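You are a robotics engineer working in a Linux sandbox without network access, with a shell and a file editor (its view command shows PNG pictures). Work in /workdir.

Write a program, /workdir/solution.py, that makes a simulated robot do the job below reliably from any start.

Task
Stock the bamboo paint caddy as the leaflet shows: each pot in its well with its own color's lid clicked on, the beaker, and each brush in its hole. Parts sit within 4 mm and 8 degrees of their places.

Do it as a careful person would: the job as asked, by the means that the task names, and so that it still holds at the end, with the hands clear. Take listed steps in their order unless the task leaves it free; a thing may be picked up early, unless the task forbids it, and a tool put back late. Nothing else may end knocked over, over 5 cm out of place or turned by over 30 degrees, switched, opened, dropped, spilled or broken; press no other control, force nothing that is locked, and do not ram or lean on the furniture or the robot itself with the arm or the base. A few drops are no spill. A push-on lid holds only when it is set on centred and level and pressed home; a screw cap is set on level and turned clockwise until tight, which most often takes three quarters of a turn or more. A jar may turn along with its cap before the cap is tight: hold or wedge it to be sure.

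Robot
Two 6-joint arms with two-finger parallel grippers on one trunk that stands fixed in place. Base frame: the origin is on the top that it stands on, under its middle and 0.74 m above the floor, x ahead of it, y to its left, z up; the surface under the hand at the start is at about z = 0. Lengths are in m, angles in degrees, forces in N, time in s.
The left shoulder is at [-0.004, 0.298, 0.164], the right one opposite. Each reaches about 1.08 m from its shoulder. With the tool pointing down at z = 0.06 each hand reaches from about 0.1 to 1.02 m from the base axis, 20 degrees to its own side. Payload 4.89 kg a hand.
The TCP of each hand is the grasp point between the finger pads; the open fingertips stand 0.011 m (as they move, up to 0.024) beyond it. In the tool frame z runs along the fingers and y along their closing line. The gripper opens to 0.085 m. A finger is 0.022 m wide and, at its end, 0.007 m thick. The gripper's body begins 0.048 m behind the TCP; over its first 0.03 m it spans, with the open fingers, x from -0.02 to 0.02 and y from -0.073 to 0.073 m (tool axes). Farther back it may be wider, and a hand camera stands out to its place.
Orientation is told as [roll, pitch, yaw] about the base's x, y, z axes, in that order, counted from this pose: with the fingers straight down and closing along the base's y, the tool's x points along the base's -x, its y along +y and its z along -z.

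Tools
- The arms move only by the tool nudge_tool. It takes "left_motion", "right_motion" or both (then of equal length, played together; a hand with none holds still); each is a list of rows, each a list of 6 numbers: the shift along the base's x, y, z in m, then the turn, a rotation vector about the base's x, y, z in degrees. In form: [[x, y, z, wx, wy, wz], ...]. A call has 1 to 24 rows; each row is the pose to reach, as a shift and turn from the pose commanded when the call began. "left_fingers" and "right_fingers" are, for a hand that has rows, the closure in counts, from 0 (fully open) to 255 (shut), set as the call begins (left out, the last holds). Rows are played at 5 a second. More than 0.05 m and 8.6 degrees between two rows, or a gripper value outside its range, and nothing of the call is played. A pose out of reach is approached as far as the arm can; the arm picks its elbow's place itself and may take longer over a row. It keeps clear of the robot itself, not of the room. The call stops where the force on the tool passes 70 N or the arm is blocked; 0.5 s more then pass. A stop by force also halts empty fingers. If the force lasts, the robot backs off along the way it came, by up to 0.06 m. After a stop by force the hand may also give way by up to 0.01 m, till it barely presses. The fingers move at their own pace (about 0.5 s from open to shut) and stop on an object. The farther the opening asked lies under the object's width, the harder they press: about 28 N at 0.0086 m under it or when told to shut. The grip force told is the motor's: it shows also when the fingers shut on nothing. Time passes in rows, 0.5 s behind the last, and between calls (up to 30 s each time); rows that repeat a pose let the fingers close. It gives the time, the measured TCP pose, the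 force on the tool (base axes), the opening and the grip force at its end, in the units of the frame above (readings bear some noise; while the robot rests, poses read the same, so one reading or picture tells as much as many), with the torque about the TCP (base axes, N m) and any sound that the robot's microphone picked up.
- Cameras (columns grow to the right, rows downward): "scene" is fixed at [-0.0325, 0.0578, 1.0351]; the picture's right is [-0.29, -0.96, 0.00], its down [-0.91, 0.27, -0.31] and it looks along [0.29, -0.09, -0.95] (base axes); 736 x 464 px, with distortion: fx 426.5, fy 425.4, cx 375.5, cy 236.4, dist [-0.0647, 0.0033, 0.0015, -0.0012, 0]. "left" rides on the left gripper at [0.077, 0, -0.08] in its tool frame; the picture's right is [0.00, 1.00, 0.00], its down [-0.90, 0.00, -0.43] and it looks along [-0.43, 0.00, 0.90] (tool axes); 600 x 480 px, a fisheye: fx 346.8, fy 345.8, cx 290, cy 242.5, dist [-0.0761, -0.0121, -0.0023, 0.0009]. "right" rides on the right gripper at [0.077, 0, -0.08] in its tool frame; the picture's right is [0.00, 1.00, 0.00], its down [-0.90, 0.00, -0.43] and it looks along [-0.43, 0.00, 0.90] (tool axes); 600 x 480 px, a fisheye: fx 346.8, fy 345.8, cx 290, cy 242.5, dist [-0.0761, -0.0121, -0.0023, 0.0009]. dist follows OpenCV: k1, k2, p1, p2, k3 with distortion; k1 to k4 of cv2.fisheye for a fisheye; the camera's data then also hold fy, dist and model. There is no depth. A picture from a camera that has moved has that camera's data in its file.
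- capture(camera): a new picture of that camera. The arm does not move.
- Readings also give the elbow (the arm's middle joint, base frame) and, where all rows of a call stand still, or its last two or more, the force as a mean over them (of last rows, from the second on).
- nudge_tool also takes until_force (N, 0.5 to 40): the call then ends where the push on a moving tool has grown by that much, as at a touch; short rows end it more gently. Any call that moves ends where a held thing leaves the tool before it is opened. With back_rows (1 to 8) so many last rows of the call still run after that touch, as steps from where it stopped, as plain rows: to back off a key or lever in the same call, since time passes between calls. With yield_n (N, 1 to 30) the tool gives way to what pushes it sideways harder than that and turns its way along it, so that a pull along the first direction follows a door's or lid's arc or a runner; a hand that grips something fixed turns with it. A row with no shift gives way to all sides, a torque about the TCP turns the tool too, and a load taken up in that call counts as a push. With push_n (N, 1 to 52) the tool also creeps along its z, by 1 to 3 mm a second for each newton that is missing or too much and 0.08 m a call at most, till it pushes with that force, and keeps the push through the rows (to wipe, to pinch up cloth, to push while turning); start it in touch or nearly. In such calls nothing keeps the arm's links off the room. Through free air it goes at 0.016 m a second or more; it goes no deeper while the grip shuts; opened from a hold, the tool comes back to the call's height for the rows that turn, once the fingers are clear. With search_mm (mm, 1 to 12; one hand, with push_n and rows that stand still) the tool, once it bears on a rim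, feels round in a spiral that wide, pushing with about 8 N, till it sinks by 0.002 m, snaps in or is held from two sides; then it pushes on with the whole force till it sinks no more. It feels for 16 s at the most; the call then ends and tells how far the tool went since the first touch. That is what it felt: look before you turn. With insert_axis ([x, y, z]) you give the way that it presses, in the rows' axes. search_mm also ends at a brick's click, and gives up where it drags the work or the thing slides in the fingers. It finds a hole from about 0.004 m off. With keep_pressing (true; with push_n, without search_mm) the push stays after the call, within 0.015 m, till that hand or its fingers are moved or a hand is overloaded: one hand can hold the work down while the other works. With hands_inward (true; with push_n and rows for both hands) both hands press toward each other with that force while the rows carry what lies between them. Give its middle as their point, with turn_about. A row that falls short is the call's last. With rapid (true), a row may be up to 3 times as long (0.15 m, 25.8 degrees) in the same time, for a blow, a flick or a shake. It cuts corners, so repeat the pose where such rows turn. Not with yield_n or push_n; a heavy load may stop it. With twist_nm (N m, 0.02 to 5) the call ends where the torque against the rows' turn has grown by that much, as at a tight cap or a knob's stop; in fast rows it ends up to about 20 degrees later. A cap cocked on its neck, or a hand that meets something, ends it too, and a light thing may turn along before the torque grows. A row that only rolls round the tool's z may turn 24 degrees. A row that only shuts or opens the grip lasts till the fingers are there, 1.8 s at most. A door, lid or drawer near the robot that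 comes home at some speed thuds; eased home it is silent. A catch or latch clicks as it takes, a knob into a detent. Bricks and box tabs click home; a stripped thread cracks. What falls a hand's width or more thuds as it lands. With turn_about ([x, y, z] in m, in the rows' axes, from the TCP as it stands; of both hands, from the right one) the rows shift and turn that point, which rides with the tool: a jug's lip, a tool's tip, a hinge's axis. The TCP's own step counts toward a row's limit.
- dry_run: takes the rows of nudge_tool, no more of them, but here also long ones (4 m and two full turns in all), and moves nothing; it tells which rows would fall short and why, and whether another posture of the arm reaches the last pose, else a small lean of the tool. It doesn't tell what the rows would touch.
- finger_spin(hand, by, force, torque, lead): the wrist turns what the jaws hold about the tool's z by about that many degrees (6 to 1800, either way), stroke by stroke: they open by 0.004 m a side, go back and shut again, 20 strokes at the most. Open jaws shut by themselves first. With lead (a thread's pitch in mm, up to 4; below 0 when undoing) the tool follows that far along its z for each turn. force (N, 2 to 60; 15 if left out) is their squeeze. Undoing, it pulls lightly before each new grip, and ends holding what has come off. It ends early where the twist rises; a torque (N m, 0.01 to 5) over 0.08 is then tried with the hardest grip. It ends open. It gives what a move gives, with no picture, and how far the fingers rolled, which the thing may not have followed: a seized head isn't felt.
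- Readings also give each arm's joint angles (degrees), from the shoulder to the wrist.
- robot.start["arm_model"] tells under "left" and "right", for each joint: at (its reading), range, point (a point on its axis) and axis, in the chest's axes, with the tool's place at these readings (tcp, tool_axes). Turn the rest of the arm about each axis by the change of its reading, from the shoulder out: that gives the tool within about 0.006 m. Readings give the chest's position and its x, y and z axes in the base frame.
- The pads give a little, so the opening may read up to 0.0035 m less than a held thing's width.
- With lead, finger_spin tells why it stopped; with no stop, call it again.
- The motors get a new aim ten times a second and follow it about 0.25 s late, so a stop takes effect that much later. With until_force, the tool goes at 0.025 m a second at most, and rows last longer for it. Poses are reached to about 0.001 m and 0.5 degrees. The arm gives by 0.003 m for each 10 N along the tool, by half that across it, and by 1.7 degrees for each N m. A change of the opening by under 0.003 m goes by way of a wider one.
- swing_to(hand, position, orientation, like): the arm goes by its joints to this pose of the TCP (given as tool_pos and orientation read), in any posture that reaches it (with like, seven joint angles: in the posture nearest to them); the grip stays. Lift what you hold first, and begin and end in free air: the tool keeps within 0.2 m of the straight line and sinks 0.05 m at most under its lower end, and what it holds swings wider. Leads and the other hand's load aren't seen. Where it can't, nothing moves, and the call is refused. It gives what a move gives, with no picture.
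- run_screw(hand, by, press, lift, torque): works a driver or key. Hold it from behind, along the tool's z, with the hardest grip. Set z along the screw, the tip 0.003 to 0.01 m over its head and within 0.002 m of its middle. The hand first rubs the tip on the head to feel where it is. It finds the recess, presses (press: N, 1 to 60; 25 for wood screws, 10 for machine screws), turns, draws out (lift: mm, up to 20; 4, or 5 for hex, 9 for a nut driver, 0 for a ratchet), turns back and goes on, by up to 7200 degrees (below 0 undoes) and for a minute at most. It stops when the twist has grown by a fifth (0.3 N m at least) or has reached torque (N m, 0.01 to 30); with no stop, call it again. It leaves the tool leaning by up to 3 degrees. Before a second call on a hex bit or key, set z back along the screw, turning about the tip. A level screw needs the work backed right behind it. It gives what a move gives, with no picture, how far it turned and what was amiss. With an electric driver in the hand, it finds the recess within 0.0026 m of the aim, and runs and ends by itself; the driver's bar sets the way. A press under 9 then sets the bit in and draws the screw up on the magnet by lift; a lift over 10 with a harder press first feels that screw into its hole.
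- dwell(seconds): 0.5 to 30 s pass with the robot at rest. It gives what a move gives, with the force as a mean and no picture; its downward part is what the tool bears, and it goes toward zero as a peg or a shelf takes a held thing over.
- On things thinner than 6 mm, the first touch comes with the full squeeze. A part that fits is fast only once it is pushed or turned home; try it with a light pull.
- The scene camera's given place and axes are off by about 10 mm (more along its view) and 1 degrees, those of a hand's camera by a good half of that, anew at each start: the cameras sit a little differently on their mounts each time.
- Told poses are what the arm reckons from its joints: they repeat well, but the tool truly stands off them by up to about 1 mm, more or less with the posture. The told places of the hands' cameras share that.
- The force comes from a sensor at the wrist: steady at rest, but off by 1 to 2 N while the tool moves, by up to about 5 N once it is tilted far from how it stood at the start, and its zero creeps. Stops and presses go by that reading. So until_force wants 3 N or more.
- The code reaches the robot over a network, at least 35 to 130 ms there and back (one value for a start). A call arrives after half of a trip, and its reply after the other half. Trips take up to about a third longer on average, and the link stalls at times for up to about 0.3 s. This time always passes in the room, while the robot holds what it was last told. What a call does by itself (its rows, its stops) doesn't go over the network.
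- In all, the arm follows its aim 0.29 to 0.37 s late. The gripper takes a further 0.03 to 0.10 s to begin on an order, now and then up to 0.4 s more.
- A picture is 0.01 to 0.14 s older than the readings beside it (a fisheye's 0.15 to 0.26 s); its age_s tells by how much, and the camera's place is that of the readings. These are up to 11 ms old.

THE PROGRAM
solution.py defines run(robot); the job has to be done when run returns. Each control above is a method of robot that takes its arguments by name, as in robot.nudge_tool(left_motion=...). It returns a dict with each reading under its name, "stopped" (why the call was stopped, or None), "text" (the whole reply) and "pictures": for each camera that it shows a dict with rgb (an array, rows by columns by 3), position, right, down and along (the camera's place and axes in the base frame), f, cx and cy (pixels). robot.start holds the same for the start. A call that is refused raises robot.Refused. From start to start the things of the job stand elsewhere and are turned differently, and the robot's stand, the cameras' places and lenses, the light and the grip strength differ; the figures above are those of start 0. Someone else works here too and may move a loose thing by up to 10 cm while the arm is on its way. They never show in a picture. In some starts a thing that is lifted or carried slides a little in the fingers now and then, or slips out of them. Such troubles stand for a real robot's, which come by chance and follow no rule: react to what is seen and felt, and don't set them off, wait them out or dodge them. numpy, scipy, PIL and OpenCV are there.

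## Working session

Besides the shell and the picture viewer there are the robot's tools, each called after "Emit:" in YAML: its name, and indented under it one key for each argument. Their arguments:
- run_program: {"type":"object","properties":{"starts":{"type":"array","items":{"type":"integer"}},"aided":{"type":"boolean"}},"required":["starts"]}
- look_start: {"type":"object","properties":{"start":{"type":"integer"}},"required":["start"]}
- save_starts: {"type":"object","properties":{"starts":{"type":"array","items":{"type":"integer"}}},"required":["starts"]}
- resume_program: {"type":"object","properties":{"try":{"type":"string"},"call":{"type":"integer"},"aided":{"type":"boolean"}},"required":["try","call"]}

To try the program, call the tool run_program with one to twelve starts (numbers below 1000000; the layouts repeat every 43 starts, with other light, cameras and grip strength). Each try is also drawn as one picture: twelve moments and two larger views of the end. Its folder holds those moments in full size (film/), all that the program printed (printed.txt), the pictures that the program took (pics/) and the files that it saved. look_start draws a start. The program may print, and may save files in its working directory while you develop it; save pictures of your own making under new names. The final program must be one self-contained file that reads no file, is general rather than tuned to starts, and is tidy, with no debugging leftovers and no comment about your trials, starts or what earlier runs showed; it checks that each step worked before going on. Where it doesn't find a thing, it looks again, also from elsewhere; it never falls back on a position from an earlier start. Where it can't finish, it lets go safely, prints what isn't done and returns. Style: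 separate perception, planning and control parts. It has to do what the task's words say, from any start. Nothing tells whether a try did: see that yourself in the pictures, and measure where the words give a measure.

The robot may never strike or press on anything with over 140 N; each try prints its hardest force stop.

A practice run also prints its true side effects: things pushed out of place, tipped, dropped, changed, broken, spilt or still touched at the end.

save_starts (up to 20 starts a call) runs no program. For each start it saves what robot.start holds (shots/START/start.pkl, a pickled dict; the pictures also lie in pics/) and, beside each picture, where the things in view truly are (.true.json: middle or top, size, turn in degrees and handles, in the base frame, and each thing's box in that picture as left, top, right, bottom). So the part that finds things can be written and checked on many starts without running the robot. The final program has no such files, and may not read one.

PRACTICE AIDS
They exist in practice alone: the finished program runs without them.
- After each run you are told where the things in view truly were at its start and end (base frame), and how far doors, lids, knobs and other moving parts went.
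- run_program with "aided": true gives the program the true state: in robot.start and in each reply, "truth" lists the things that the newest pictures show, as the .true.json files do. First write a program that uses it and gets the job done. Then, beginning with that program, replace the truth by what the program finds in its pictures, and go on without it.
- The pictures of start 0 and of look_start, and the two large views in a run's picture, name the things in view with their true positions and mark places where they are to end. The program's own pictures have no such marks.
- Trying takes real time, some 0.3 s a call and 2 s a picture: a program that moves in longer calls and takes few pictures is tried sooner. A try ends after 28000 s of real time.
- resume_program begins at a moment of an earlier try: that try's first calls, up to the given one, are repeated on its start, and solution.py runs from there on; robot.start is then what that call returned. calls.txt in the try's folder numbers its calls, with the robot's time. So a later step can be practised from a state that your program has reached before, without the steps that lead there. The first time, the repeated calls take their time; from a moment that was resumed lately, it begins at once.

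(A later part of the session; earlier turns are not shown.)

Emit:
run_program:
  starts: [32,34,35,37]
  aided: true

```text
start 32: the program ran to its end; ended at 1266 s after 813 calls; force stops 0; side effects: none; picture: runs/028_start32/film.png
truly, at the start (base frame, m): bamboo paint caddy middle [0.282, -0.142, 0.012], turned 6.0 degrees; yellow paint pot middle [0.435, 0.106, 0.018], turned 100.0 degrees; orange paint pot middle [0.149, -0.002, 0.018], turned -11.0 degrees; pink paint pot middle [0.418, 0.024, 0.018], turned 58.0 degrees; purple paint pot middle [0.493, -0.102, 0.018], turned -130.0 degrees; blue paint pot middle [0.274, 0.207, 0.018], turned -144.0 degrees; teal paint pot middle [0.26, 0.019, 0.018], turned 55.0 degrees; black paint pot middle [0.464, 0.192, 0.018], turned -3.0 degrees; white beaker middle [0.544, 0.212, 0.031], turned -79.0 degrees; red mop brush middle [0.435, -0.443, 0.081], turned -87.0 degrees; green filbert brush middle [0.375, -0.446, 0.076], turned -87.0 degrees; blue detail brush middle [0.495, -0.44, 0.071], turned -87.0 degrees; yellow pot lid middle [0.29, -0.362, 0.024], turned -86.0 degrees; orange pot lid middle [0.207, -0.289, 0.024], turned -86.0 degrees; pink pot lid middle [0.44, -0.274, 0.024], turned -86.0 degrees; purple pot lid middle [0.212, -0.367, 0.024], turned -86.0 degrees
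truly, at the end (base frame, m): bamboo paint caddy middle [0.282, -0.142, 0.012], turned 6.0 degrees; yellow paint pot middle [0.163, -0.192, 0.026], turned -28.0 degrees; orange paint pot middle [0.228, -0.186, 0.026], turned -72.0 degrees; pink paint pot middle [0.292, -0.18, 0.026], turned 80.0 degrees; purple paint pot middle [0.356, -0.172, 0.026], turned -130.0 degrees; blue paint pot middle [0.155, -0.12, 0.026], turned 166.0 degrees; teal paint pot middle [0.22, -0.113, 0.026], turned 45.0 degrees; black paint pot middle [0.285, -0.107, 0.026], turned -14.0 degrees; white beaker middle [0.352, -0.101, 0.039], turned -115.0 degrees; red mop brush middle [0.411, -0.082, 0.083], turned -7.0 degrees; green filbert brush middle [0.416, -0.128, 0.078], turned 3.0 degrees; blue detail brush middle [0.42, -0.174, 0.073], turned -45.0 degrees; yellow pot lid middle [0.163, -0.192, 0.043], turned 114.0 degrees; orange pot lid middle [0.228, -0.186, 0.043], turned -27.0 degrees; pink pot lid middle [0.292, -0.18, 0.043], turned -65.0 degrees; purple pot lid middle [0.356, -0.172, 0.043], turned -6.0 degrees
yellow pot: it moved while the hand came down
yellow pot: it needs another approach
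blue lid: the fingers met something on their way down
The caddy is stocked.

start 34: the program ran to its end; ended at 2107 s after 1210 calls; force stops 0; side effects: none; picture: runs/028_start34/film.png
truly, at the start (base frame, m): bamboo paint caddy middle [0.33, -0.126, 0.012], turned -7.0 degrees; yellow paint pot middle [0.433, 0.035, 0.018], turned 37.0 degrees; orange paint pot middle [0.486, 0.168, 0.018], turned 69.0 degrees; pink paint pot middle [0.168, 0.03, 0.018], turned -48.0 degrees; purple paint pot middle [0.467, 0.266, 0.018], turned -90.0 degrees; blue paint pot middle [0.204, 0.32, 0.018], turned 55.0 degrees; teal paint pot middle [0.34, 0.055, 0.018], turned 126.0 degrees; black paint pot middle [0.364, 0.143, 0.018], turned 33.0 degrees; white beaker middle [0.279, 0.156, 0.031], turned 110.0 degrees; red mop brush middle [0.325, -0.442, 0.081], turned -92.0 degrees; green filbert brush middle [0.265, -0.439, 0.076], turned -92.0 degrees; blue detail brush middle [0.385, -0.444, 0.071], turned -92.0 degrees; yellow pot lid middle [0.299, -0.363, 0.024], turned -93.0 degrees; orange pot lid middle [0.225, -0.281, 0.024], turned -93.0 degrees; pink pot lid middle [0.459, -0.293, 0.024], turned -93.0 degrees; purple pot lid middle [0.221, -0.359, 0.024], turned -93.0 degrees
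truly, at the end (base frame, m): bamboo paint caddy middle [0.33, -0.126, 0.012], turned -7.0 degrees; yellow paint pot middle [0.201, -0.149, 0.026], turned 103.0 degrees; orange paint pot middle [0.265, -0.156, 0.026], turned 35.0 degrees; pink paint pot middle [0.332, -0.166, 0.026], turned -139.0 degrees; blue paint pot middle [0.211, -0.077, 0.026], turned -19.0 degrees; teal paint pot middle [0.275, -0.086, 0.026], turned 119.0 degrees; black paint pot middle [0.341, -0.094, 0.026], turned 34.0 degrees; white beaker middle [0.407, -0.102, 0.039], turned 83.0 degrees; red mop brush middle [0.335, -0.297, 0.015], turned 169.0 degrees; green filbert brush middle [0.389, -0.215, 0.007], turned 83.0 degrees; blue detail brush middle [0.457, -0.189, 0.073], turned -82.0 degrees; yellow pot lid middle [0.201, -0.149, 0.043], turned -178.0 degrees; orange pot lid middle [0.241, 0.04, 0.004], turned -89.0 degrees; pink pot lid middle [0.332, -0.166, 0.043], turned -93.0 degrees; purple pot lid middle [0.395, -0.173, 0.043], turned -104.0 degrees; blue pot lid middle [0.235, -0.118, 0.028], turned 8.0 degrees
blue lid: neither hand can get at it
orange lid: it does not sit on its pot
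orange lid: it has turned in the fingers
orange lid: it does not sit on its pot
orange lid: it has turned in the fingers
orange lid: it does not sit on its pot
orange lid: it has turned in the fingers
green brush: it was not found
red brush: the fingers met something on their way down
Not done: blue lid, orange lid, green brush, red brush

start 35: the program ran to its end; ended at 1402 s after 817 calls; force stops 0; side effects: none; picture: runs/028_start35/film.png
truly, at the start (base frame, m): bamboo paint caddy middle [0.254, -0.159, 0.012], turned -23.0 degrees; yellow paint pot middle [0.467, 0.079, 0.018], turned -170.0 degrees; orange paint pot middle [0.394, 0.043, 0.018], turned -165.0 degrees; pink paint pot middle [0.333, 0.136, 0.018], turned 167.0 degrees; purple paint pot middle [0.478, -0.056, 0.018], turned -138.0 degrees; blue paint pot middle [0.233, 0.188, 0.018], turned 17.0 degrees; teal paint pot middle [0.18, 0.074, 0.018], turned 12.0 degrees; black paint pot middle [0.264, 0.264, 0.018], turned -51.0 degrees; white beaker middle [0.429, 0.183, 0.031], turned -31.0 degrees; red mop brush middle [0.443, -0.49, 0.081], turned -96.0 degrees; green filbert brush middle [0.383, -0.483, 0.076], turned -96.0 degrees; blue detail brush middle [0.503, -0.496, 0.071], turned -96.0 degrees; yellow pot lid middle [0.336, -0.411, 0.024], turned -90.0 degrees; orange pot lid middle [0.258, -0.332, 0.024], turned -90.0 degrees; pink pot lid middle [0.492, -0.334, 0.024], turned -90.0 degrees; purple pot lid middle [0.258, -0.41, 0.024], turned -90.0 degrees
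truly, at the end (base frame, m): bamboo paint caddy middle [0.254, -0.159, 0.012], turned -23.0 degrees; yellow paint pot middle [0.127, -0.146, 0.026], turned 168.0 degrees; orange paint pot middle [0.186, -0.171, 0.026], turned -174.0 degrees; pink paint pot middle [0.245, -0.197, 0.026], turned 69.0 degrees; purple paint pot middle [0.305, -0.221, 0.026], turned -179.0 degrees; blue paint pot middle [0.153, -0.079, 0.026], turned -13.0 degrees; teal paint pot middle [0.213, -0.104, 0.026], turned 4.0 degrees; black paint pot middle [0.273, -0.13, 0.026], turned -102.0 degrees; white beaker middle [0.336, -0.156, 0.039], turned -61.0 degrees; red mop brush middle [0.395, -0.169, 0.083], turned -149.0 degrees; green filbert brush middle [0.378, -0.21, 0.078], turned -16.0 degrees; blue detail brush middle [0.36, -0.253, 0.073], turned -66.0 degrees; yellow pot lid middle [0.127, -0.146, 0.043], turned -50.0 degrees; orange pot lid middle [0.186, -0.171, 0.043], turned -50.0 degrees; pink pot lid middle [0.245, -0.197, 0.043], turned -100.0 degrees; purple pot lid middle [0.305, -0.221, 0.043], turned -100.0 degrees
The caddy is stocked.

start 37: the program ran to its end; ended at 1831 s after 1110 calls; force stops 0; side effects: none; picture: runs/028_start37/film.png
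truly, at the start (base frame, m): bamboo paint caddy middle [0.304, -0.059, 0.012], turned 96.0 degrees; yellow paint pot middle [0.129, 0.034, 0.018], turned 97.0 degrees; orange paint pot middle [0.226, 0.191, 0.018], turned -36.0 degrees; pink paint pot middle [0.402, 0.285, 0.018], turned -8.0 degrees; purple paint pot middle [0.443, 0.22, 0.018], turned 177.0 degrees; blue paint pot middle [0.465, 0.135, 0.018], turned 157.0 degrees; teal paint pot middle [0.444, 0.048, 0.018], turned 14.0 degrees; black paint pot middle [0.297, 0.31, 0.018], turned -43.0 degrees; white beaker middle [0.129, 0.235, 0.031], turned -145.0 degrees; red mop brush middle [0.452, -0.454, 0.081], turned -91.0 degrees; green filbert brush middle [0.392, -0.453, 0.076], turned -91.0 degrees; blue detail brush middle [0.512, -0.455, 0.071], turned -91.0 degrees; yellow pot lid middle [0.281, -0.357, 0.024], turned -90.0 degrees; orange pot lid middle [0.203, -0.279, 0.024], turned -90.0 degrees; pink pot lid middle [0.437, -0.279, 0.024], turned -90.0 degrees; purple pot lid middle [0.203, -0.357, 0.024], turned -90.0 degrees
truly, at the end (base frame, m): bamboo paint caddy middle [0.304, -0.059, 0.012], turned 96.0 degrees; yellow paint pot middle [0.354, -0.179, 0.026], turned -70.0 degrees; orange paint pot middle [0.348, -0.113, 0.026], turned -57.0 degrees; pink paint pot middle [0.341, -0.049, 0.026], turned -48.0 degrees; purple paint pot middle [0.334, 0.015, 0.026], turned 126.0 degrees; blue paint pot middle [0.282, -0.186, 0.026], turned 52.0 degrees; teal paint pot middle [0.276, -0.122, 0.026], turned -45.0 degrees; black paint pot middle [0.269, -0.055, 0.026], turned -82.0 degrees; white beaker middle [0.263, 0.011, 0.039], turned -91.0 degrees; red mop brush middle [0.245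, 0.07, 0.083], turned 87.0 degrees; green filbert brush middle [0.291, 0.075, 0.078], turned -41.0 degrees; blue detail brush middle [0.335, 0.079, 0.073], turned -34.0 degrees; yellow pot lid middle [0.354, -0.179, 0.043], turned -12.0 degrees; orange pot lid middle [0.326, -0.137, 0.039], turned -61.0 degrees; pink pot lid middle [0.341, -0.049, 0.043], turned 115.0 degrees; purple pot lid middle [0.334, 0.015, 0.043], turned -100.0 degrees
teal pot: it moved while the hand came down
teal pot: it needs another approach
yellow pot: the caddy was not where it had been
orange lid: it was not found
yellow lid: the fingers met something on their way down
red brush: it does not show in its place
Not done: orange lid
```

```bash
cd /workdir; ls; wc -l src/*.py; sh dev/mk.sh final; grep -h SHIFTED runs/028_*/spy.txt | head; cat dev/mk.sh
```

```text
dev
pics
runs
shots
solution.py
src
start0
   251 src/a_head.py
    90 src/b1_view.py
   235 src/b2_fit.py
   262 src/b3_find.py
   150 src/b4_fallen.py
    94 src/c_kin.py
   438 src/d_plan.py
   127 src/e_ctrl.py
   488 src/f_job.py
  2135 total
2135 solution.py
   # SHIFTED ('lid', 'blue')
   # SHIFTED ('lid', 'purple')
#!/bin/sh
# mk.sh [final] : builds solution.py
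cd /workdir; if [ "$1" = final ]; then cat src/*.py > solution.py; else cat src/*.py dev/spy.py $1 > solution.py; fi; python -c "import ast;ast.parse(open('solution.py').read())"; wc -l solution.py
```

```bash
cd /workdir; cat src/a_head.py src/f_job.py
```

```text
"""Stock the bamboo paint caddy as its leaflet shows.

Parts of this file:
  the kit and the robot   what the leaflet asks for, and the sizes of things
  perception              finds and measures things in the hand cameras' pictures
  planning                arm kinematics, clearances, choice of grasps and paths
  control                 motions, grips and guarded presses
  the job                 the leaflet's steps, each one checked
Lengths are in metres and angles in degrees, in the base frame unless told otherwise.
"""
import contextlib
import copy
import functools
import itertools
from dataclasses import dataclass, field, replace

import cv2
import numpy as np
from scipy.ndimage import gaussian_filter, gaussian_filter1d, maximum_filter
from scipy.optimize import least_squares
from scipy.sparse.csgraph import dijkstra
from scipy.spatial import KDTree
from scipy.spatial.transform import Rotation

# ======================================================================================
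# The kit and the robot
# ======================================================================================

UP = np.array([0.0, 0.0, 1.0])
HANDS = ("left", "right")

# The caddy's own frame has x toward the brush holes and y toward the beaker's row.
CADDY_HALF = np.array([0.155, 0.073])
CADDY_TOP = 0.024
SEAT_Z = 0.008
SEATS = {
    ("pot", "blue"): (-0.124, 0.034, 0.0196),
    ("pot", "teal"): (-0.059, 0.034, 0.0196),
    ("pot", "black"): (0.006, 0.034, 0.0196),
    ("beaker", "white"): (0.074, 0.034, 0.0230),
    ("pot", "yellow"): (-0.124, -0.038, 0.0196),
    ("pot", "orange"): (-0.059, -0.038, 0.0196),
    ("pot", "pink"): (0.006, -0.038, 0.0196),
    ("pot", "purple"): (0.071, -0.038, 0.0196),
    ("brush", "red"): (0.134, 0.046, 0.00565),
    ("brush", "green"): (0.134, 0.0, 0.00565),
    ("brush", "blue"): (0.134, -0.046, 0.00565),
}
BACK_ROW = ("black", "teal", "blue")
FRONT_ROW = ("purple", "pink", "orange", "yellow")
PAINTS = BACK_ROW + FRONT_ROW
LEAFLET_STEPS = (
    [("pot", colour) for colour in BACK_ROW],
    [("pot", colour) for colour in FRONT_ROW],
    [("lid", colour) for colour in BACK_ROW],
    [("lid", colour) for colour in FRONT_ROW],
    [("beaker", "white")],
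    [("brush", colour) for colour in ("blue", "green", "red")],
)
PARTS = sum(LEAFLET_STEPS, [])

WOOD_HUE = 33
PAINT_HUES = {"orange": 23, "yellow": 51, "teal": 184, "blue": 227, "purple": 270, "pink": 338}
BRUSH_HUES = {"red": 3, "green": 121, "blue": 229}

# Lines that show on the parts, as (height above the foot, radius).
POT_PAINT, POT_RIM, POT_FOOT = [(0.0360, 0.0200), (0.0285, 0.0191)], (0.0355, 0.0209), (0.001, 0.0170)
POT_BODY = [(0.0, 0.0166), (0.027, 0.0204)]
LID_SIDE = [(0.0, 0.0249), (0.0073, 0.0251)]
BEAKER_RIM, BEAKER_WALL = (0.0625, 0.0260), [(0.0, 0.0208), (0.062, 0.0269)]
BRUSH_HANDLE, BRUSH_HEAD = [(0.0, 0.0035), (0.004, 0.0044), (0.012, 0.0049), (0.068, 0.0062)], 0.0497

LEAFLET_WIDTH, LEAFLET_LENGTH, LEAFLET_LEAN = 0.42, 0.312, 28.3
LEAFLET_PICTURE = (-0.101, 0.052)


@dataclass(frozen=True)
class Shape:
    """A round part: its size, where the fingers take it, and the heights of its foot."""
    height: float
    foot_radius: float
    radius: float
    grip_height: float
    grip_depth: float
    grip_width: float
    stock_z: float
    seated_z: float


POT = Shape(0.036, 0.0170, 0.0220, 0.034, 0.009, 0.0424, 0.0, SEAT_Z)
LID = Shape(0.0083, 0.0255, 0.0255, 0.004, 0.011, 0.0512, 0.0197, 0.0387)
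BEAKER = Shape(0.062, 0.0210, 0.0270, 0.056, 0.004, 0.0536, 0.0, SEAT_Z)
BRUSHES = {
    "red": Shape(0.150, 0.005, 0.0090, 0.103, 0.009, 0.0144, 0.006, SEAT_Z),
    "green": Shape(0.140, 0.005, 0.0065, 0.093, 0.009, 0.0120, 0.006, SEAT_Z),
    "blue": Shape(0.130, 0.005, 0.0065, 0.083, 0.009, 0.0120, 0.006, SEAT_Z),
}


@dataclass(frozen=True)
class Thing:
    """A part of the kit where it was last seen: the middle of its foot, and its axis."""
    kind: str
    colour: str
    foot: np.ndarray
    axis: np.ndarray = field(default_factory=UP.copy)
    fallen: bool = False

    @property
    def name(self):
        return self.kind, self.colour

    @property
    def shape(self):
        return {"pot": POT, "lid": LID, "beaker": BEAKER}.get(self.kind) or BRUSHES[self.colour]

    @property
    def middle(self):
        return self.at(self.shape.height / 2)

    @property
    def lean(self):
        return np.degrees(np.arccos(np.clip(self.axis[2], -1, 1)))

    def at(self, height):
        return self.foot + np.multiply.outer(height, self.axis)

    def rims(self, count=12, margin=0.0):
        """Points round both ends."""
        ends = ((0.0, self.shape.foot_radius), (self.shape.height, self.shape.radius))
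        return np.vstack([circle(self.at(height), self.axis, radius + margin, count)[0] for height, radius in ends])


@dataclass
class World:
    """What has been found so far; the caddy and the leaflet are frames [x, y, yaw].
    For a part that is lost, it holds the place near which to look for it."""
    things: dict = field(default_factory=dict)
    caddy: np.ndarray = None
    leaflet: np.ndarray = None
    seated: set = field(default_factory=set)
    lost: dict = field(default_factory=dict)
    clutter: np.ndarray = None

    def lose(self, name, near):
        self.things.pop(name, None)
        self.seated.discard(name)
        self.lost[name] = near * [1, 1, 0]

    def find(self, thing):
        self.things[thing.name] = thing
        self.lost.pop(thing.name, None)

    def seat(self, name):
        """The part as it is to sit in the caddy."""
        kind, colour = name
        x, y, _ = SEATS["pot" if kind == "lid" else kind, colour]
        part = Thing(kind, colour, np.zeros(3))
        return replace(part, foot=from_frame(self.caddy, [x, y, part.shape.seated_z]))

    def move_caddy(self, caddy):
        self.caddy = caddy
        self.things.update({name: self.seat(name) for name in self.seated})


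MAST_PLATE = np.array(list(itertools.product((-0.03, 0.078), (-0.028, 0.028), (0.085, 0.110))))
MAX_OPENING = 0.085
TOOL_DOWN = np.diag([-1.0, 1.0, -1.0])
CAMERA_PLACE = np.array([0.077, 0.0, -0.08])
CAMERA_AXES = Rotation.from_euler("y", -25.5, degrees=True).as_matrix() @ np.array(
    [[0.0, -1.0, 0.0], [1.0, 0.0, 0.0], [0.0, 0.0, 1.0]])


def hue_of(name):
    kind, colour = name
    return (BRUSH_HUES if kind == "brush" else PAINT_HUES).get(colour)


def unit(vector):
    vector = np.asarray(vector, float)
    return vector / np.maximum(np.linalg.norm(vector, axis=-1, keepdims=True), 1e-12)


def apart(first, second):
    """The level distance between two places."""
    return np.linalg.norm(np.subtract(first[..., :2], second[..., :2]), axis=-1)


def wrap(angle):
    return (angle + 180.0) % 360.0 - 180.0


def level(angle):
    """Horizontal unit vectors at these angles from the base's x."""
    angle = np.radians(angle)
    return np.stack([np.cos(angle), np.sin(angle), np.zeros_like(angle)], axis=-1)


def bearing(vector):
    return np.degrees(np.arctan2(vector[..., 1], vector[..., 0]))


def turn(rotation_vector):
    return Rotation.from_rotvec(rotation_vector, degrees=True).as_matrix()


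def tool_axes(poses):
    """Tool axes of poses [x, y, z, yaw, tilt]; the tilt is about the fingers' closing line."""
    poses = np.asarray(poses, float)
    angles = poses[..., [4, 3]].reshape(-1, 2)
    axes = Rotation.from_euler("yz", angles, degrees=True).as_matrix() @ TOOL_DOWN
    return axes.reshape(poses.shape[:-1] + (3, 3))


def read_tool(reading, hand):
    """Position and axes of a tool as a reading tells them."""
    angles = reading[hand + "_orientation"]
    axes = Rotation.from_euler("xyz", angles, degrees=True).as_matrix() @ TOOL_DOWN
    return np.array(reading[hand + "_tool_pos"], float), axes


def from_frame(frame, points):
    """Base coordinates of points given in a frame [x, y, yaw] on the table."""
    return np.asarray(points, float) @ turn(frame[2] * UP).T + [frame[0], frame[1], 0.0]


def into_frame(frame, points):
    return (np.asarray(points, float) - [frame[0], frame[1], 0.0]) @ turn(frame[2] * UP)


def in_tool(thing, position, axes):
    return replace(thing, foot=(thing.foot - position) @ axes, axis=thing.axis @ axes)


def in_base(load, position, axes):
    return replace(load, foot=position + axes @ load.foot, axis=axes @ load.axis)


def fingertip_reach(opening):
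    """How far the fingertips stand beyond the TCP."""
    return 0.024 - 0.013 * (opening / MAX_OPENING) ** 3


def circle(centre, axis, radius, count):
    """Points round a circle, and the outward direction at each."""
    first = unit(np.cross(axis, [0.0, 1.0, 0.0] if abs(axis[1]) < 0.9 else UP))
    angles = np.linspace(0, 2 * np.pi, count, endpoint=False)[:, None]
    outward = np.cos(angles) * first + np.sin(angles) * np.cross(axis, first)
    return centre + radius * outward, outward


# ======================================================================================
# The job
# ======================================================================================

FIRST_LOOKS = [
    ("right", (0.45, -0.40, 0.33, 0, 10)), ("left", (0.50, -0.08, 0.33, 0, 0)), ("left", (0.33, -0.10, 0.33, 0, 20)),
    ("left", (0.50, 0.20, 0.33, 0, 0)), ("left", (0.33, 0.18, 0.33, 0, 20)), ("right", (0.55, -0.25, 0.42, 0, 10)),
    ("right", (0.50, -0.55, 0.42, 0, 10)), ("left", (0.50, 0.00, 0.48, 0, 15)),
]
CALIBRATION_LOOKS = [(0.0, 0.30, 0), (-0.04, 0.22, -100), (0.0, 0.18, 0), (0.04, 0.22, 100), (0.0, 0.28, 50), (0.0, 0.28, -50)]
ATTEMPTS, SETBACKS = 12, 3
SQUEEZE = 0.008
HOLE_TRIES = 0.0012 * np.array([(0, 0), (0, 0), (1, 0), (-1, 0), (0, 1), (0, -1), (2, 0), (-2, 0), (1, 1), (-1, -1), (1, -1), (-1, 1)])


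class Workplace:
    """Moves the hands about and keeps what is known of the things up to date."""

    def __init__(self, robot):
        self.world = World()
        self.control = Control(robot)
        self.planner = Planner(robot.start, self.world)
        self.hand = HANDS[0]
        self.load = None
        self.pressed_home = set()

    def travel(self, hand, goal, opening=None, onward=None):
        """Brings a hand to a pose by a clear path; a further pose is checked for reach as well."""
        load = self.load if hand == self.hand else None
        setting = Setting(hand, self.control.pose(other(hand)), max(opening or 0, self.control.opening(hand)),
                          load, (load.name,) if load else ())
        for detour in (0, 2, 4):
            legs = self.planner.route(self.control.pose(hand), np.array(goal, float), setting, detour)
            if legs and self.control.in_reach(hand, legs + ([] if onward is None else [onward])):
                self.control.follow(hand, legs, opening)
                return
        raise Trouble(f"the {hand} hand has no clear path")

    def work_with(self, hand, other_pose):
        """Makes this the working hand, with the other one waiting in that pose."""
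        if np.linalg.norm((self.control.pose(other(hand)) - other_pose)[:3]) > 0.02:
            try:
                self.travel(other(hand), other_pose)
            except Trouble:
                self.travel(hand, self.planner.rest_poses(hand)[0])
                self.travel(other(hand), other_pose)
        self.hand = hand

    def look_at(self, target, distance, yaw=0, hands=HANDS):
        reach = self.planner.viewpoint([self.hand] if self.load else hands, self.control.poses(), target, distance, yaw)
        if reach is None:
            raise Trouble("there is no place to look from")
        self.work_with(reach.hand, reach.other_pose)
        self.travel(self.hand, reach.pose, None if self.load else MAX_OPENING)
        return self.control.look(self.hand)

    def survey(self):
        """Finds the leaflet and the caddy from high up, calibrates both cameras on the caddy, and finds the parts."""
        for hand in HANDS:
            self.control.rise(hand, max(0.0, 0.34 - self.control.pose(hand)[2]))
        looks, uncalibrated = [], list(HANDS)
        for hand, pose in FIRST_LOOKS:
            with contextlib.suppress(Trouble):
                self.work_with(hand, self.planner.rest_poses(other(hand))[0])
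                self.travel(hand, pose)
                looks.append((hand, self.control.look(hand)))
                views = [view for _, view in looks]
                self.world.leaflet = find_leaflet(views) if len(views) >= 3 else None
                while self.world.leaflet is not None and uncalibrated:
                    self.world.caddy = spot_caddy(views)
                    looks += [(uncalibrated[0], view) for view in self.calibrate(uncalibrated[0])]
                    del uncalibrated[0]
            if not uncalibrated:
                break
        else:
            raise Trouble("the leaflet or the caddy was not found")
        views = [view.mounted(self.control.mounts[hand]) for hand, view in looks]
        leaflet = find_leaflet(views)
        self.world.leaflet = self.world.leaflet if leaflet is None else leaflet
        self.take_stock(views)

    def calibrate(self, hand):
        views = []
        for along, distance, yaw in CALIBRATION_LOOKS:
            with contextlib.suppress(Trouble):
                views.append(self.look_at(from_frame(self.world.caddy, [along, 0, CADDY_TOP]), distance, yaw, [hand]))
            fit = calibrate(views, self.world.caddy) if len(views) >= 4 else None
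            if fit is not None and fit.support > 0.85:
                self.world.caddy, self.control.mounts[hand] = fit.value
                return views
        raise Trouble(f"the {hand} camera's views of the caddy do not agree")

    def sweep(self, around, views):
        """Yields ever new views of the table, outward from a place, and adds them to these."""
        targets = from_frame(self.world.leaflet, [(x, y, 0) for x in (-0.40, -0.20, 0.0) for y in (-0.4, -0.2, 0.0, 0.2, 0.4)])
        targets = sorted(targets, key=lambda target: apart(target, around))
        for yaw, target in itertools.product((0, 70), [around * [1, 1, 0]] + targets):
            if yaw or sum(view.sees(target) and unit(view.eye - target)[2] > 0.85 for view in views) < 2:
                with contextlib.suppress(Trouble):
                    views.append(self.look_at(target, 0.36, yaw))
                    yield views[-1]

    def take_stock(self, views):
        """Looks over the table till all the parts are found."""
        fits = [fit for view in views for fit in stock_sightings(view, PARTS, self.world.leaflet)]
        more_views = self.sweep(self.world.caddy, views)
        while len(agreed(fits)) < len(PARTS) and (view := next(more_views, None)):
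            fits += stock_sightings(view, PARTS, self.world.leaflet)
        self.world.things.update(agreed(fits))
        for name in PARTS - self.world.things.keys():
            self.world.lose(name, self.world.caddy)
        self.world.clutter = find_clutter(views, self.world)

    def relocate(self, name):
        """Looks for a lost part, however it stands or lies; tells whether it was found."""
< truncated lines 367-420 >
    """Takes things up and sets them down."""

    def hover(self, reach, opening):
        self.work_with(reach.hand, reach.other_pose)
        self.travel(reach.hand, shifted(reach.pose, HOVER * UP), opening, reach.pose)

    def slide_caddy(self, goal):
        """Draws the empty caddy a little way over the table."""
        reach = self.planner.caddy_grasp(self.control.poses(), goal)
        if reach is None:
            raise Trouble("there is no room to grasp it")
        hand, side = reach.hand, reach.pose[3] - self.world.caddy[2]
        self.hover(reach, CADDY_OPENING)
        self.check_caddy(self.control.look(hand))
        self.control.glide(hand, shifted(reach.pose, CLOSE_UP * UP))
        self.check_caddy(self.control.look(hand))
        start, end = drag_poses(self.world.caddy, goal, side, reach.pose[4])
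        self.control.feel(hand, (start - self.control.pose(hand))[:3], BUMP, 0.005)
        start[2] = self.control.pose(hand)[2]
        if start[2] > end[2] + 0.001:
            raise Trouble("the fingers met something on their way down")
        self.control.send(hand, self.control.rows(hand, np.linspace(start, end, 20)), until_force=CADDY_DRAG)
        drawn = wrap(self.control.pose(hand) - start)
        self.control.send(hand, self.control.rows(hand, np.array([shifted(start + 0.9 * drawn, 0.004 * UP)])))
        self.control.rise(hand, HOVER)
        self.find_caddy()

    def fetch(self, thing, reach):
        """Grasps a part and lifts it."""
        self.hover(reach, approach_opening(thing))
        if not thing.fallen:
            thing = self.close_in(thing, reach)
        self.grip(thing, grasp_poses(thing, *reach.pose[3:]), thing.shape.grip_width - SQUEEZE)
        self.load = between_pads(self.load)
        self.check_grip()
        self.control.rise(self.hand, HOVER)

    def grip(self, thing, pose, opening):
        """Comes down by feel to a pose and closes the fingers on a part."""
        if self.control.feel(self.hand, (pose - self.control.pose(self.hand))[:3], BUMP, 0.005):
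            self.world.lose(thing.name, thing.middle)
            raise Trouble("the fingers met something on their way down")
        self.control.set_opening(self.hand, opening)
        self.pressed_home.discard(thing.name)
        self.load = in_tool(thing, *self.control.tool(self.hand))

    def shift_clear(self, thing):
        """Takes a part that lies too near something for a proper grasp in any way, and lays it at a free place."""
        for opening in np.minimum(approach_opening(thing) + np.array([0.0, 0.015]), MAX_OPENING):
            if reach := self.planner.pinch(self.control.poses(), thing, opening):
                break
        else:
            raise Trouble("neither hand can get at it")
        self.hover(reach, opening)
        self.grip(thing, reach.pose, 0.0)
        with contextlib.suppress(Trouble):
            self.control.rise(self.hand, HOVER)
            if (aside := self.planner.lay_aside(reach, self.load)) is not None:
                self.travel(self.hand, aside)
        self.let_go()

    def close_in(self, thing, reach):
        """Looks at a standing part from above it, comes down close and looks again; returns it as it is then."""
        hand = reach.hand
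        view = self.control.look(hand)
        self.notice(view, thing.foot)
        found = follow_up(view, thing)
        if found is None:
            self.world.lose(thing.name, thing.foot)
            raise Trouble("it is not where it was")
        self.world.find(found)
        pick = grasp_poses(found, *reach.pose[3:])
        setting = Setting(hand, reach.other_pose, approach_opening(thing), ignore=(thing.name,), close_up=True)
        if apart(found.foot, thing.foot) > 0.012 or self.planner.slack(pick, setting)[0] < -0.001:
            raise Trouble("it needs another approach")
        self.control.glide(hand, shifted(pick, CLOSE_UP * UP))
        fit = fit_thing([self.control.look(hand)], found, 0.003)
        if fit.support < 0.5 or apart(fit.value.foot, found.foot) > 0.004:
            raise Trouble("it moved while the hand came down")
        return fit.value

    def check_grip(self):
        if abs(self.control.opening(self.hand) - self.load.shape.grip_width) > 0.0055:
            self.world.lose(self.load.name, self.held().middle)
            self.load = None
            raise Trouble("the fingers do not hold it")

    def measure_load(self, view):
        self.check_grip()
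        before, fit = self.load, follow_up_load(view, self.load)
        if fit.support < 0.45:
            raise Trouble("it cannot be made out in the fingers")
        self.load = fit.value
        if np.linalg.norm(self.load.axis - before.axis) > np.radians(5):
            raise Trouble("it has turned in the fingers")

    def carry(self, target):
        """Brings the held part to where both it and its target are in view; returns the pose that sets it down there."""
        reach = self.planner.place(self.hand, self.control.poses(), self.load, target)
        if reach is None:
            raise Trouble("there is no room to set it down")
        self.work_with(self.hand, reach.other_pose)
        self.travel(self.hand, sighting_poses(reach.pose), onward=reach.pose)
        return reach.pose

    def touch_down(self, foot, yaw, lead, pace=0.002):
        """Lowers the held part toward a place, over the lead by feel; returns how far short of it the touch came."""
        pose = place_poses(self.load, Thing(*self.load.name, foot), yaw)
        if apart(pose, self.control.pose(self.hand)) > 0.006:
            self.control.glide(self.hand, shifted(pose, HOVER * UP))
        self.control.glide(self.hand, shifted(pose, (lead + RUN_IN) * UP))
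        self.control.steer_down(self.hand, self.load.foot, foot + lead * UP)
        touched = self.control.feel(self.hand, -(lead + 0.008) * UP, TOUCH, pace)
        self.check_grip()
        if not touched:
            raise Trouble("it meets nothing where it should")
        return self.held().foot[2] - foot[2]

    def seat(self):
        """Sets the held part into its well or hole, or clicks the held lid onto its pot."""
        name = self.load.name
        yaw = self.carry(self.world.seat(name))[3]
        view = self.control.look(self.hand)
        self.measure_load(view)
        self.check_caddy(view)
        if self.load.kind == "lid":
            self.click_on(view, yaw)
        else:
            self.insert(yaw)
        self.world.find(self.world.seat(name))
        self.release()

    def insert(self, yaw):
        """A brush that meets the caddy's top tells by that where its foot is, and then tries round about."""
        foot = self.world.seat(self.load.name).foot
        for ahead, aside in HOLE_TRIES if self.load.kind == "brush" else HOLE_TRIES[:1]:
            short = self.touch_down(foot + ahead * level(yaw) + aside * level(yaw + 90), yaw, CADDY_TOP - SEAT_Z + 0.007)
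            if short < 0.007:
                return
            if self.load.kind == "brush" and abs(short + SEAT_Z - CADDY_TOP) < 0.007:
                self.load = with_foot_at(self.load, *self.control.tool(self.hand), CADDY_TOP)
        raise Trouble("it does not go home")

    def click_on(self, view, yaw):
        foot = self.world.seat(self.load.name).foot
        pot = confirm(view, self.world.seat(("pot", self.load.colour)), 0.003)
        if pot is not None:
            foot[:2] = pot.at(POT.height)[:2]
        clicks = self.control.clicks
        if self.touch_down(foot, yaw, 0.011, 0.001) > 0.004 and self.control.clicks == clicks:
            raise Trouble("it does not sit on its pot")
        self.control.feel(self.hand, -0.006 * UP, LID_PRESS, 0.001)
        if self.control.clicks == clicks and self.held().foot[2] > foot[2] + 0.001:
            raise Trouble("it does not click")
        self.pressed_home.add(self.load.name)

    def set_down(self, target):
        """Stands or lays the held part at a place outside the caddy."""
        pose = self.carry(target)
        self.control.glide(self.hand, shifted(pose, HOVER * UP))
        self.let_go()

    def let_go(self):
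        """Lowers the held part till it rests on something, and opens the hand."""
        if self.control.opening(self.hand) > 0.004:
            self.control.feel(self.hand, -(self.held().rims()[:, 2].min() + 0.012) * UP, TOUCH, 0.003)
        self.world.lose(self.load.name, self.held().middle)
        self.release()

    def release(self):
        opening = max(release_opening(self.load), self.control.opening(self.hand) + 0.007)
        self.load = None
        self.control.set_opening(self.hand, opening)
        self.control.rise(self.hand, HOVER)

    def back_off(self):
        """Lifts the working hand clear after trouble, and finds out whether it still holds its part."""
        with contextlib.suppress(Trouble):
            if self.load:
                self.check_grip()
        setting = Setting(self.hand, self.control.pose(other(self.hand)), self.control.opening(self.hand), self.load,
                          (self.load.name,) if self.load else ())
        lifts = np.arange(0.0, 0.12, 0.02)
        clear = self.planner.slack(shifted(np.tile(self.control.pose(self.hand), (len(lifts), 1)), np.outer(lifts, UP)), setting)
        with contextlib.suppress(Trouble):
            self.control.rise(self.hand, lifts[np.minimum(clear, 0).argmax()])


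class Job(Handling):
    """The leaflet's steps: each part is fetched, seated and checked, and tried anew after trouble."""

    def work(self):
        self.survey()
        self.make_room()
        for name in self.order():
            self.stock(name)
        for name in self.review():
            self.stock(name)

    def make_room(self):
        """Brushes that stand too near a shoulder would shut its arm in, so the caddy is moved away from there first."""
        home = self.world.caddy
        for _ in range(SETBACKS if self.planner.crowding(home) > MOST_CROWDING else 0):
            before, goal = self.world.caddy, self.planner.roomier_place(home)
            if self.planner.crowding(before) - self.planner.crowding(goal) < MOST_CROWDING / 2:
                return
            try:
                self.slide_caddy(goal)
            except Trouble as trouble:
                print(f"caddy: {trouble}")
                home = home + self.world.caddy - before
                self.back_off()

    def order(self):
        """The leaflet's order; among the brushes, one that would be in a shoulder's way comes last."""
        return sorted(PARTS, key=lambda name: name[0] == "brush" and self.planner.crowding(self.world.caddy, name[1:]))

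    def stock(self, name):
        kind, colour = name
        if kind == "lid" and ("pot", colour) not in self.world.seated:
            return
        setbacks = 0
        for attempt in range(ATTEMPTS):
            self.planner.variety = 1.5 * max(0, attempt - 2)
            if name in self.world.lost and not self.relocate(name):
                print(f"{colour} {kind}: it was not found")
                return
            try:
                if self.load and setbacks >= SETBACKS:
                    self.put_away()
                elif self.advance(name):
                    self.world.seated.add(name)
                    return
            except Trouble as trouble:
                print(f"{colour} {kind}: {trouble}")
                self.back_off()
            setbacks = setbacks + 1 if self.load else 0
        if self.load:
            self.put_away()

    def advance(self, name):
        """Brings a part to its seat, or to a place from which that can be done; tells whether it is seated then."""
        if self.load is None:
            thing = self.world.things[name]
            if self.is_seated(thing):
                return True
            reach = self.planner.pick(self.control.poses(), thing)
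            if reach is None:
                self.relay(thing)
                return False
            self.fetch(thing, reach)
        self.seat()
        if not self.shows_seated(self.control.look(self.hand), name):
            self.world.lose(name, self.world.seat(name).foot)
            raise Trouble("it does not show in its place")
        return True

    def shows_seated(self, view, name):
        return self.is_seated(confirm(view, self.world.seat(name), 0.003))

    def is_seated(self, thing):
        if thing is None or thing.kind == "lid" and thing.name not in self.pressed_home:
            return False
        return thing.lean < 5 and np.linalg.norm(thing.middle - self.world.seat(thing.name).middle) < 0.003

    def relay(self, thing):
        stopover, reach = self.planner.relay(self.control.poses(), thing)
        if reach is not None:
            self.fetch(thing, reach)
            self.set_down(stopover)
        elif thing.fallen:
            self.shift_clear(thing)
        else:
            raise Trouble("neither hand can bring it to its place")

    def put_away(self):
        """Sets the held part down at a free place, or else right below."""
        for target in self.planner.stopovers(self.held()):
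            try:
                if self.load and self.planner.place(self.hand, self.control.poses(), self.load, target):
                    self.set_down(target)
            except Trouble:
                self.back_off()
        if self.load:
            self.let_go()

    def review(self):
        """Looks over the stocked caddy; yields the parts that do not show in their places."""
        doubtful = [(kind, colour) for kind, colour in self.order() if (kind, colour) in self.world.seated
                    and not (kind == "pot" and ("lid", colour) in self.world.seated)]
        self.planner.variety, view = 0.0, None
        for yaw in (0, 0, 60, -60, 100):
            with contextlib.suppress(Trouble):
                if doubtful:
                    view = self.look_at(self.world.seat(doubtful[0]).middle, 0.26, yaw)
                    self.check_caddy(view)
                    doubtful = [name for name in doubtful if not self.shows_seated(view, name)]
        for name in doubtful if view else ():
            self.world.lose(name, self.world.seat(name).foot)
            yield name

    def clear_hands(self):
        for hand in (self.hand, other(self.hand)):
            for pose in self.planner.rest_poses(hand):
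                with contextlib.suppress(Trouble):
                    if self.planner.swings_clear(hand, self.control.pose(hand), pose, self.world.things.values()):
                        self.travel(hand, pose)
                        break


def run(robot):
    job = Job(robot)
    try:
        job.work()
    except Trouble as trouble:
        print(f"Stopped: {trouble}")
    job.clear_hands()
    missing = [f"{colour} {kind}" for kind, colour in PARTS if (kind, colour) not in job.world.seated]
    print("Not done: " + ", ".join(missing) if missing else "The caddy is stocked.")
```

```bash
cd /workdir; sed -n 112,172p src/f_job.py; cat src/b4_fallen.py
```

```text
        self.world.clutter = find_clutter(views, self.world)

    def relocate(self, name):
        """Looks for a lost part, however it stands or lies; tells whether it was found."""
        tried = []
        for view in self.sweep(self.world.lost[name], []):
            for place in likely_places(view, name, self.world):
                tries = sum(apart(place, old) < 0.025 for old in tried)
                if tries < 2:
                    tried.append(place)
                    views = self.look_round(place, 0.28 if name[0] == "brush" else 0.22, 35 * tries)
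                    found = fit_anyhow(views, self.world.seat(name), place) if len(views) > 1 else None
                    if found is not None:
                        self.world.find(found)
                        return True
        return False

    def look_round(self, place, distance, yaw):
        """Views of a place from near by and from several sides."""
        views = []
        for side in (-70, 0, 70):
            with contextlib.suppress(Trouble):
                views.append(self.look_at(place, distance, yaw + side))
        return views

    def notice(self, view, around):
        """Takes note of loose parts near a place that are no longer where they were."""
        for name, thing in self.world.things.items():
            if name not in self.world.seated and apart(thing.foot, around) < 0.2 and thing.kind in ("pot", "beaker"):
                self.world.things[name] = follow_up(view, thing) or thing

    def check_caddy(self, view):
        """Measures the caddy anew; trouble if it is not where the move was planned for."""
        hiding = [self.world.things[name] for name in self.world.seated] + ([self.held()] if self.load else [])
        before = self.world.caddy
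        caddy = follow_up_caddy(view, before, hiding)
        if caddy is None:
            self.find_caddy()
            raise Trouble("the caddy was not where it had been")
        self.world.move_caddy(caddy)
        if apart(caddy, before) > 0.006 or abs(caddy[2] - before[2]) > 3:
            raise Trouble("the caddy has moved")

    def find_caddy(self):
        hiding = [self.world.things[name] for name in self.world.seated]
        for distance, yaw in ((0.38, 0), (0.42, 70), (0.42, -70)):
            view = self.look_at(from_frame(self.world.caddy, CADDY_TOP * UP), distance, yaw)
            caddy = follow_up_caddy(view, self.world.caddy, hiding)
            if caddy is not None:
                self.world.move_caddy(caddy)
                return view
        raise Trouble("the caddy was not found")

    def held(self):
        return in_base(self.load, *self.control.tool(self.hand))


class Handling(Workplace):
    """Takes things up and sets them down."""

    def hover(self, reach, opening):
def colour_mask(view, name):
    """Mask of the pixels that have a part's colour."""
    _, colour = name
    saturation = chroma(view.rgb) / (view.rgb.max(-1) + 25)
    if colour in ("black", "white"):
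        grey = np.clip(view.rgb.mean(-1), 0, 255).astype(np.uint8)
        grey[view.free == 0] = np.median(grey[view.free > 0])
        contrast = np.log((grey + 20.0) / (cv2.medianBlur(grey, 201) + 20.0))
        alike = (abs(saturation) < 0.15) & (contrast > 0.1 if colour == "white" else contrast < -0.4)
    else:
        off = abs(wrap(np.angle(saturation, deg=True) - np.reshape([hue_of(name), WOOD_HUE], (2, 1, 1))))
        alike = (abs(saturation) > 0.3) & (off[0] < np.minimum(off[1], 16))
    return cv2.morphologyEx(alike * view.free, cv2.MORPH_OPEN, np.ones((3, 3)))


def blobs(mask, grid, least, most):
    """The middles and areas of the patches of a mask over a grid whose areas lie between two bounds."""
    step = grid[1, 0, 0] - grid[0, 0, 0]
    _, _, stats, middles = cv2.connectedComponentsWithStats(mask.astype(np.uint8))
    return [(grid[0, 0] + step * np.array([row, column, 0.0]), area)
            for (column, row), area in zip(middles[1:], stats[1:, -1] * step ** 2) if least < area < most]


def standing_heights(name):
    return sorted({0.0, Thing(*name, UP).shape.stock_z, CADDY_TOP})


def likely_places(view, name, world):
    """Places where a lost part may be, as a view shows them, the likeliest first."""
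    fits = [fit for height in standing_heights(name) for fit in sightings(view, Thing(*name, height * UP))]
    standing = [fit.value for fit in sorted(fits, key=lambda fit: -fit.support) if fit.value.name == name][:1]
    standing += filter(None, [confirm(view, world.seat(name), 0.004)])
    grid = table_grid(0.002) + 0.02 * UP
    patches = [middle for middle, _ in blobs(view.sees(grid, colour_mask(view, name)), grid, 0.0003, 0.006)]
    alike = [thing for thing in world.things.values() if thing.colour == name[1] and name[0] != "lid"]
    places = [thing.middle for thing in standing if looks_right(view, thing)]
    places += sorted(patches, key=lambda place: apart(place, world.lost[name]))
    return [place for place in places if not on_leaflet(place, world.leaflet)
            and all(apart(place, thing.middle) > 0.015 for thing in alike)][:4]


def body_profile(thing):
    """The stretch of a part that has its colour, as (height, radius) at both ends."""
    if thing.kind == "brush":
        return np.array([(0.001, 0.0046), (thing.shape.height - BRUSH_HEAD, 0.0062)])
    return np.array({"pot": POT_BODY, "lid": LID_SIDE, "beaker": BEAKER_WALL}[thing.kind])


def body_outline(thing, view):
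    """The outline of that stretch and the rim of the mouth, from whatever side they are seen."""
    profile = body_profile(thing)
    cue = {"white": any_change, "black": brightening}.get(thing.colour) or colour_ending(hue_of(thing.name))
    flare = np.divide(*(profile[1] - profile[0])[::-1])
    edges = []
    for sense, (height, radius) in zip((-1, 1), profile):
        points, outward = circle(thing.at(height), thing.axis, radius, 40 if radius > 0.01 else 12)
        end_shows = sense * (view.eye - thing.at(height)) @ thing.axis > 0
        side_shows = ((view.eye - points) * (outward - flare * thing.axis)).sum(1) > 0
        shown = side_shows if thing.kind in ("pot", "brush") and sense > 0 else side_shows ^ end_shows
        edges.append(Edge(view, points, np.where(side_shows, -sense, sense)[:, None] * np.cross(thing.axis, outward), cue, shown))
    steepness = unit(view.eye - thing.middle) @ thing.axis
    if thing.kind != "lid":
        edges.append(replace(flank_edge(view, thing, profile, np.linspace(*profile[:, 0], 12)[1:-1], cue), shown=abs(steepness) < 0.85))
    if thing.kind in ("pot", "beaker"):
        rim = ring_edge(view, thing, [POT_RIM if thing.kind == "pot" else BEAKER_RIM], bright_line)
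        edges.append(replace(rim, shown=(steepness > 0.2) & ~side_shows))
    return edges


def fit_body(views, thing, reach):
    """Fits a part that may lie in any way."""
    pivot = body_profile(thing)[:, 0].mean()
    _, across = circle(thing.foot, thing.axis, 0.0, 4)

    def moved(change):
        axis = turn(change[3:] @ across[:2]) @ thing.axis
        return replace(thing, foot=thing.at(pivot) + change[:3] - pivot * axis, axis=axis)

    return fit_edges(moved, lambda part: [edge for view in views for edge in body_outline(part, view)],
                     (reach, reach, reach, 15.0, 15.0), reach)


def body_guesses(views, name, place):
    """The part turned every way about the middle of the patch of its colour, at the height where the views agree on that."""
    masks = [colour_mask(view, name) for view in views]

    def coloured(points):
        return np.mean([view.sees(points, mask) | ~view.sees(points) for view, mask in zip(views, masks)], 0)

    grids = [table_grid(0.0015, place, 0.08) + height * UP for height in np.arange(0.003, 0.09, 0.003)]
    patches = [patch for grid in grids for patch in blobs(coloured(grid) == 1, grid, 0.0002, 0.006)]
    middle, _ = max(patches, key=lambda patch: patch[1] * (apart(patch[0], place) < 0.03), default=(place, 0))
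    heights = body_profile(Thing(*name, place))[:, 0]
    leans, turns = {"brush": (range(40, 141, 4), 180), "lid": ((0, 35), 6)}.get(name[0], ((0, 40, 81, 135, 180), 12))
    axes = np.array([turn(lean * way) @ UP for lean in leans for way in level(np.arange(turns if lean % 180 else 1) * 360 / turns)])
    if name[0] == "brush":
        shares = coloured(middle + np.linspace(*heights - heights.mean(), 21)[:, None, None] * axes).mean(0)
        axes = np.outer((1, -1), axes[np.argmax(shares - 0.05 * abs(axes[:, 2]))])
    pivots = heights.mean() + 0.4 * np.ptp(heights) * axes[:, 2] * (name[0] != "brush")
    return [Thing(*name, middle - pivot * axis, axis) for pivot, axis in zip(pivots, axes)]


def shows_hollow(views, lid):
    """Whether a lid turns its hollow side to the views, which is shaded along its wall."""
    def shade(radius):
        ring, _ = circle(lid.at(LID.height), lid.axis, radius, 48)
        return np.mean([np.median(np.log(view.colours(ring).mean(-1) + 5)) for view in views])

    return shade(0.0212) - shade(0.014) < -0.08


def has_colour(views, thing):
    """Whether the views show a part's colour where its body is; the beaker's white is too much like the table for that."""
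    (low, _), (high, _) = body_profile(thing)
    points = thing.at(np.linspace((low + high) / 2 if thing.lean > 60 else 0.9 * high, 0.9 * high, 5))
    return thing.kind == "beaker" or np.mean([view.sees(points, colour_mask(view, thing.name)) for view in views]) > 0.3


def settled(thing):
    """A fitted part, set upright or on its head if it nearly is, and marked as fallen unless it stands as in stock or in its seat."""
    if thing.lean < 5 or thing.kind != "brush" and not 9 < thing.lean < 171:
        axis = thing.axis if thing.kind == "brush" else np.sign(thing.axis[2]) * UP
        thing = replace(thing, foot=thing.middle - thing.shape.height / 2 * axis, axis=axis)
    usual = [thing.shape.stock_z, thing.shape.seated_z]
    height = min(usual + standing_heights(thing.name), key=lambda height: abs(height - thing.foot[2]))
    if thing.lean < 5 and abs(height - thing.foot[2]) < 0.002:
        return replace(thing, foot=np.r_[thing.foot[:2], height], fallen=height not in usual)
    return replace(thing, fallen=True)


def fit_anyhow(views, seat, place):
    """The part that belongs in a seat, however it stands or lies near a place; None if the views do not show it there."""
    name = seat.name
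    if seat.kind != "lid":
        guesses = [Thing(*name, np.r_[place[:2], height]) for height in standing_heights(name) + [SEAT_Z]]
        if apart(place, seat.foot) < 0.04:
            guesses += [replace(seat, axis=turn(4 * way) @ UP) for way in level(np.arange(0.0, 360.0, 60.0))]
        fit = best_of(fit_thing(views, guess, 0.004, lean=2.0) for guess in guesses)
        if fit.support > 0.65 and fit.in_view > 0.3:
            return settled(fit.value)
    fits = sorted((fit_body(views, guess, 0.008) for guess in body_guesses(views, name, place)), key=lambda fit: fit.support)
    fit = best_of(fit_body(views, fit.value, 0.003) for fit in fits[-3:])
    thing = fit.value
    if fit.support < 0.6 or thing.rims()[:, 2].min() < -0.006 or not has_colour(views, thing):
        return None
    if thing.kind == "lid" and shows_hollow(views, thing):
        thing = replace(thing, foot=thing.at(LID.height), axis=-thing.axis)
    return settled(thing)
```

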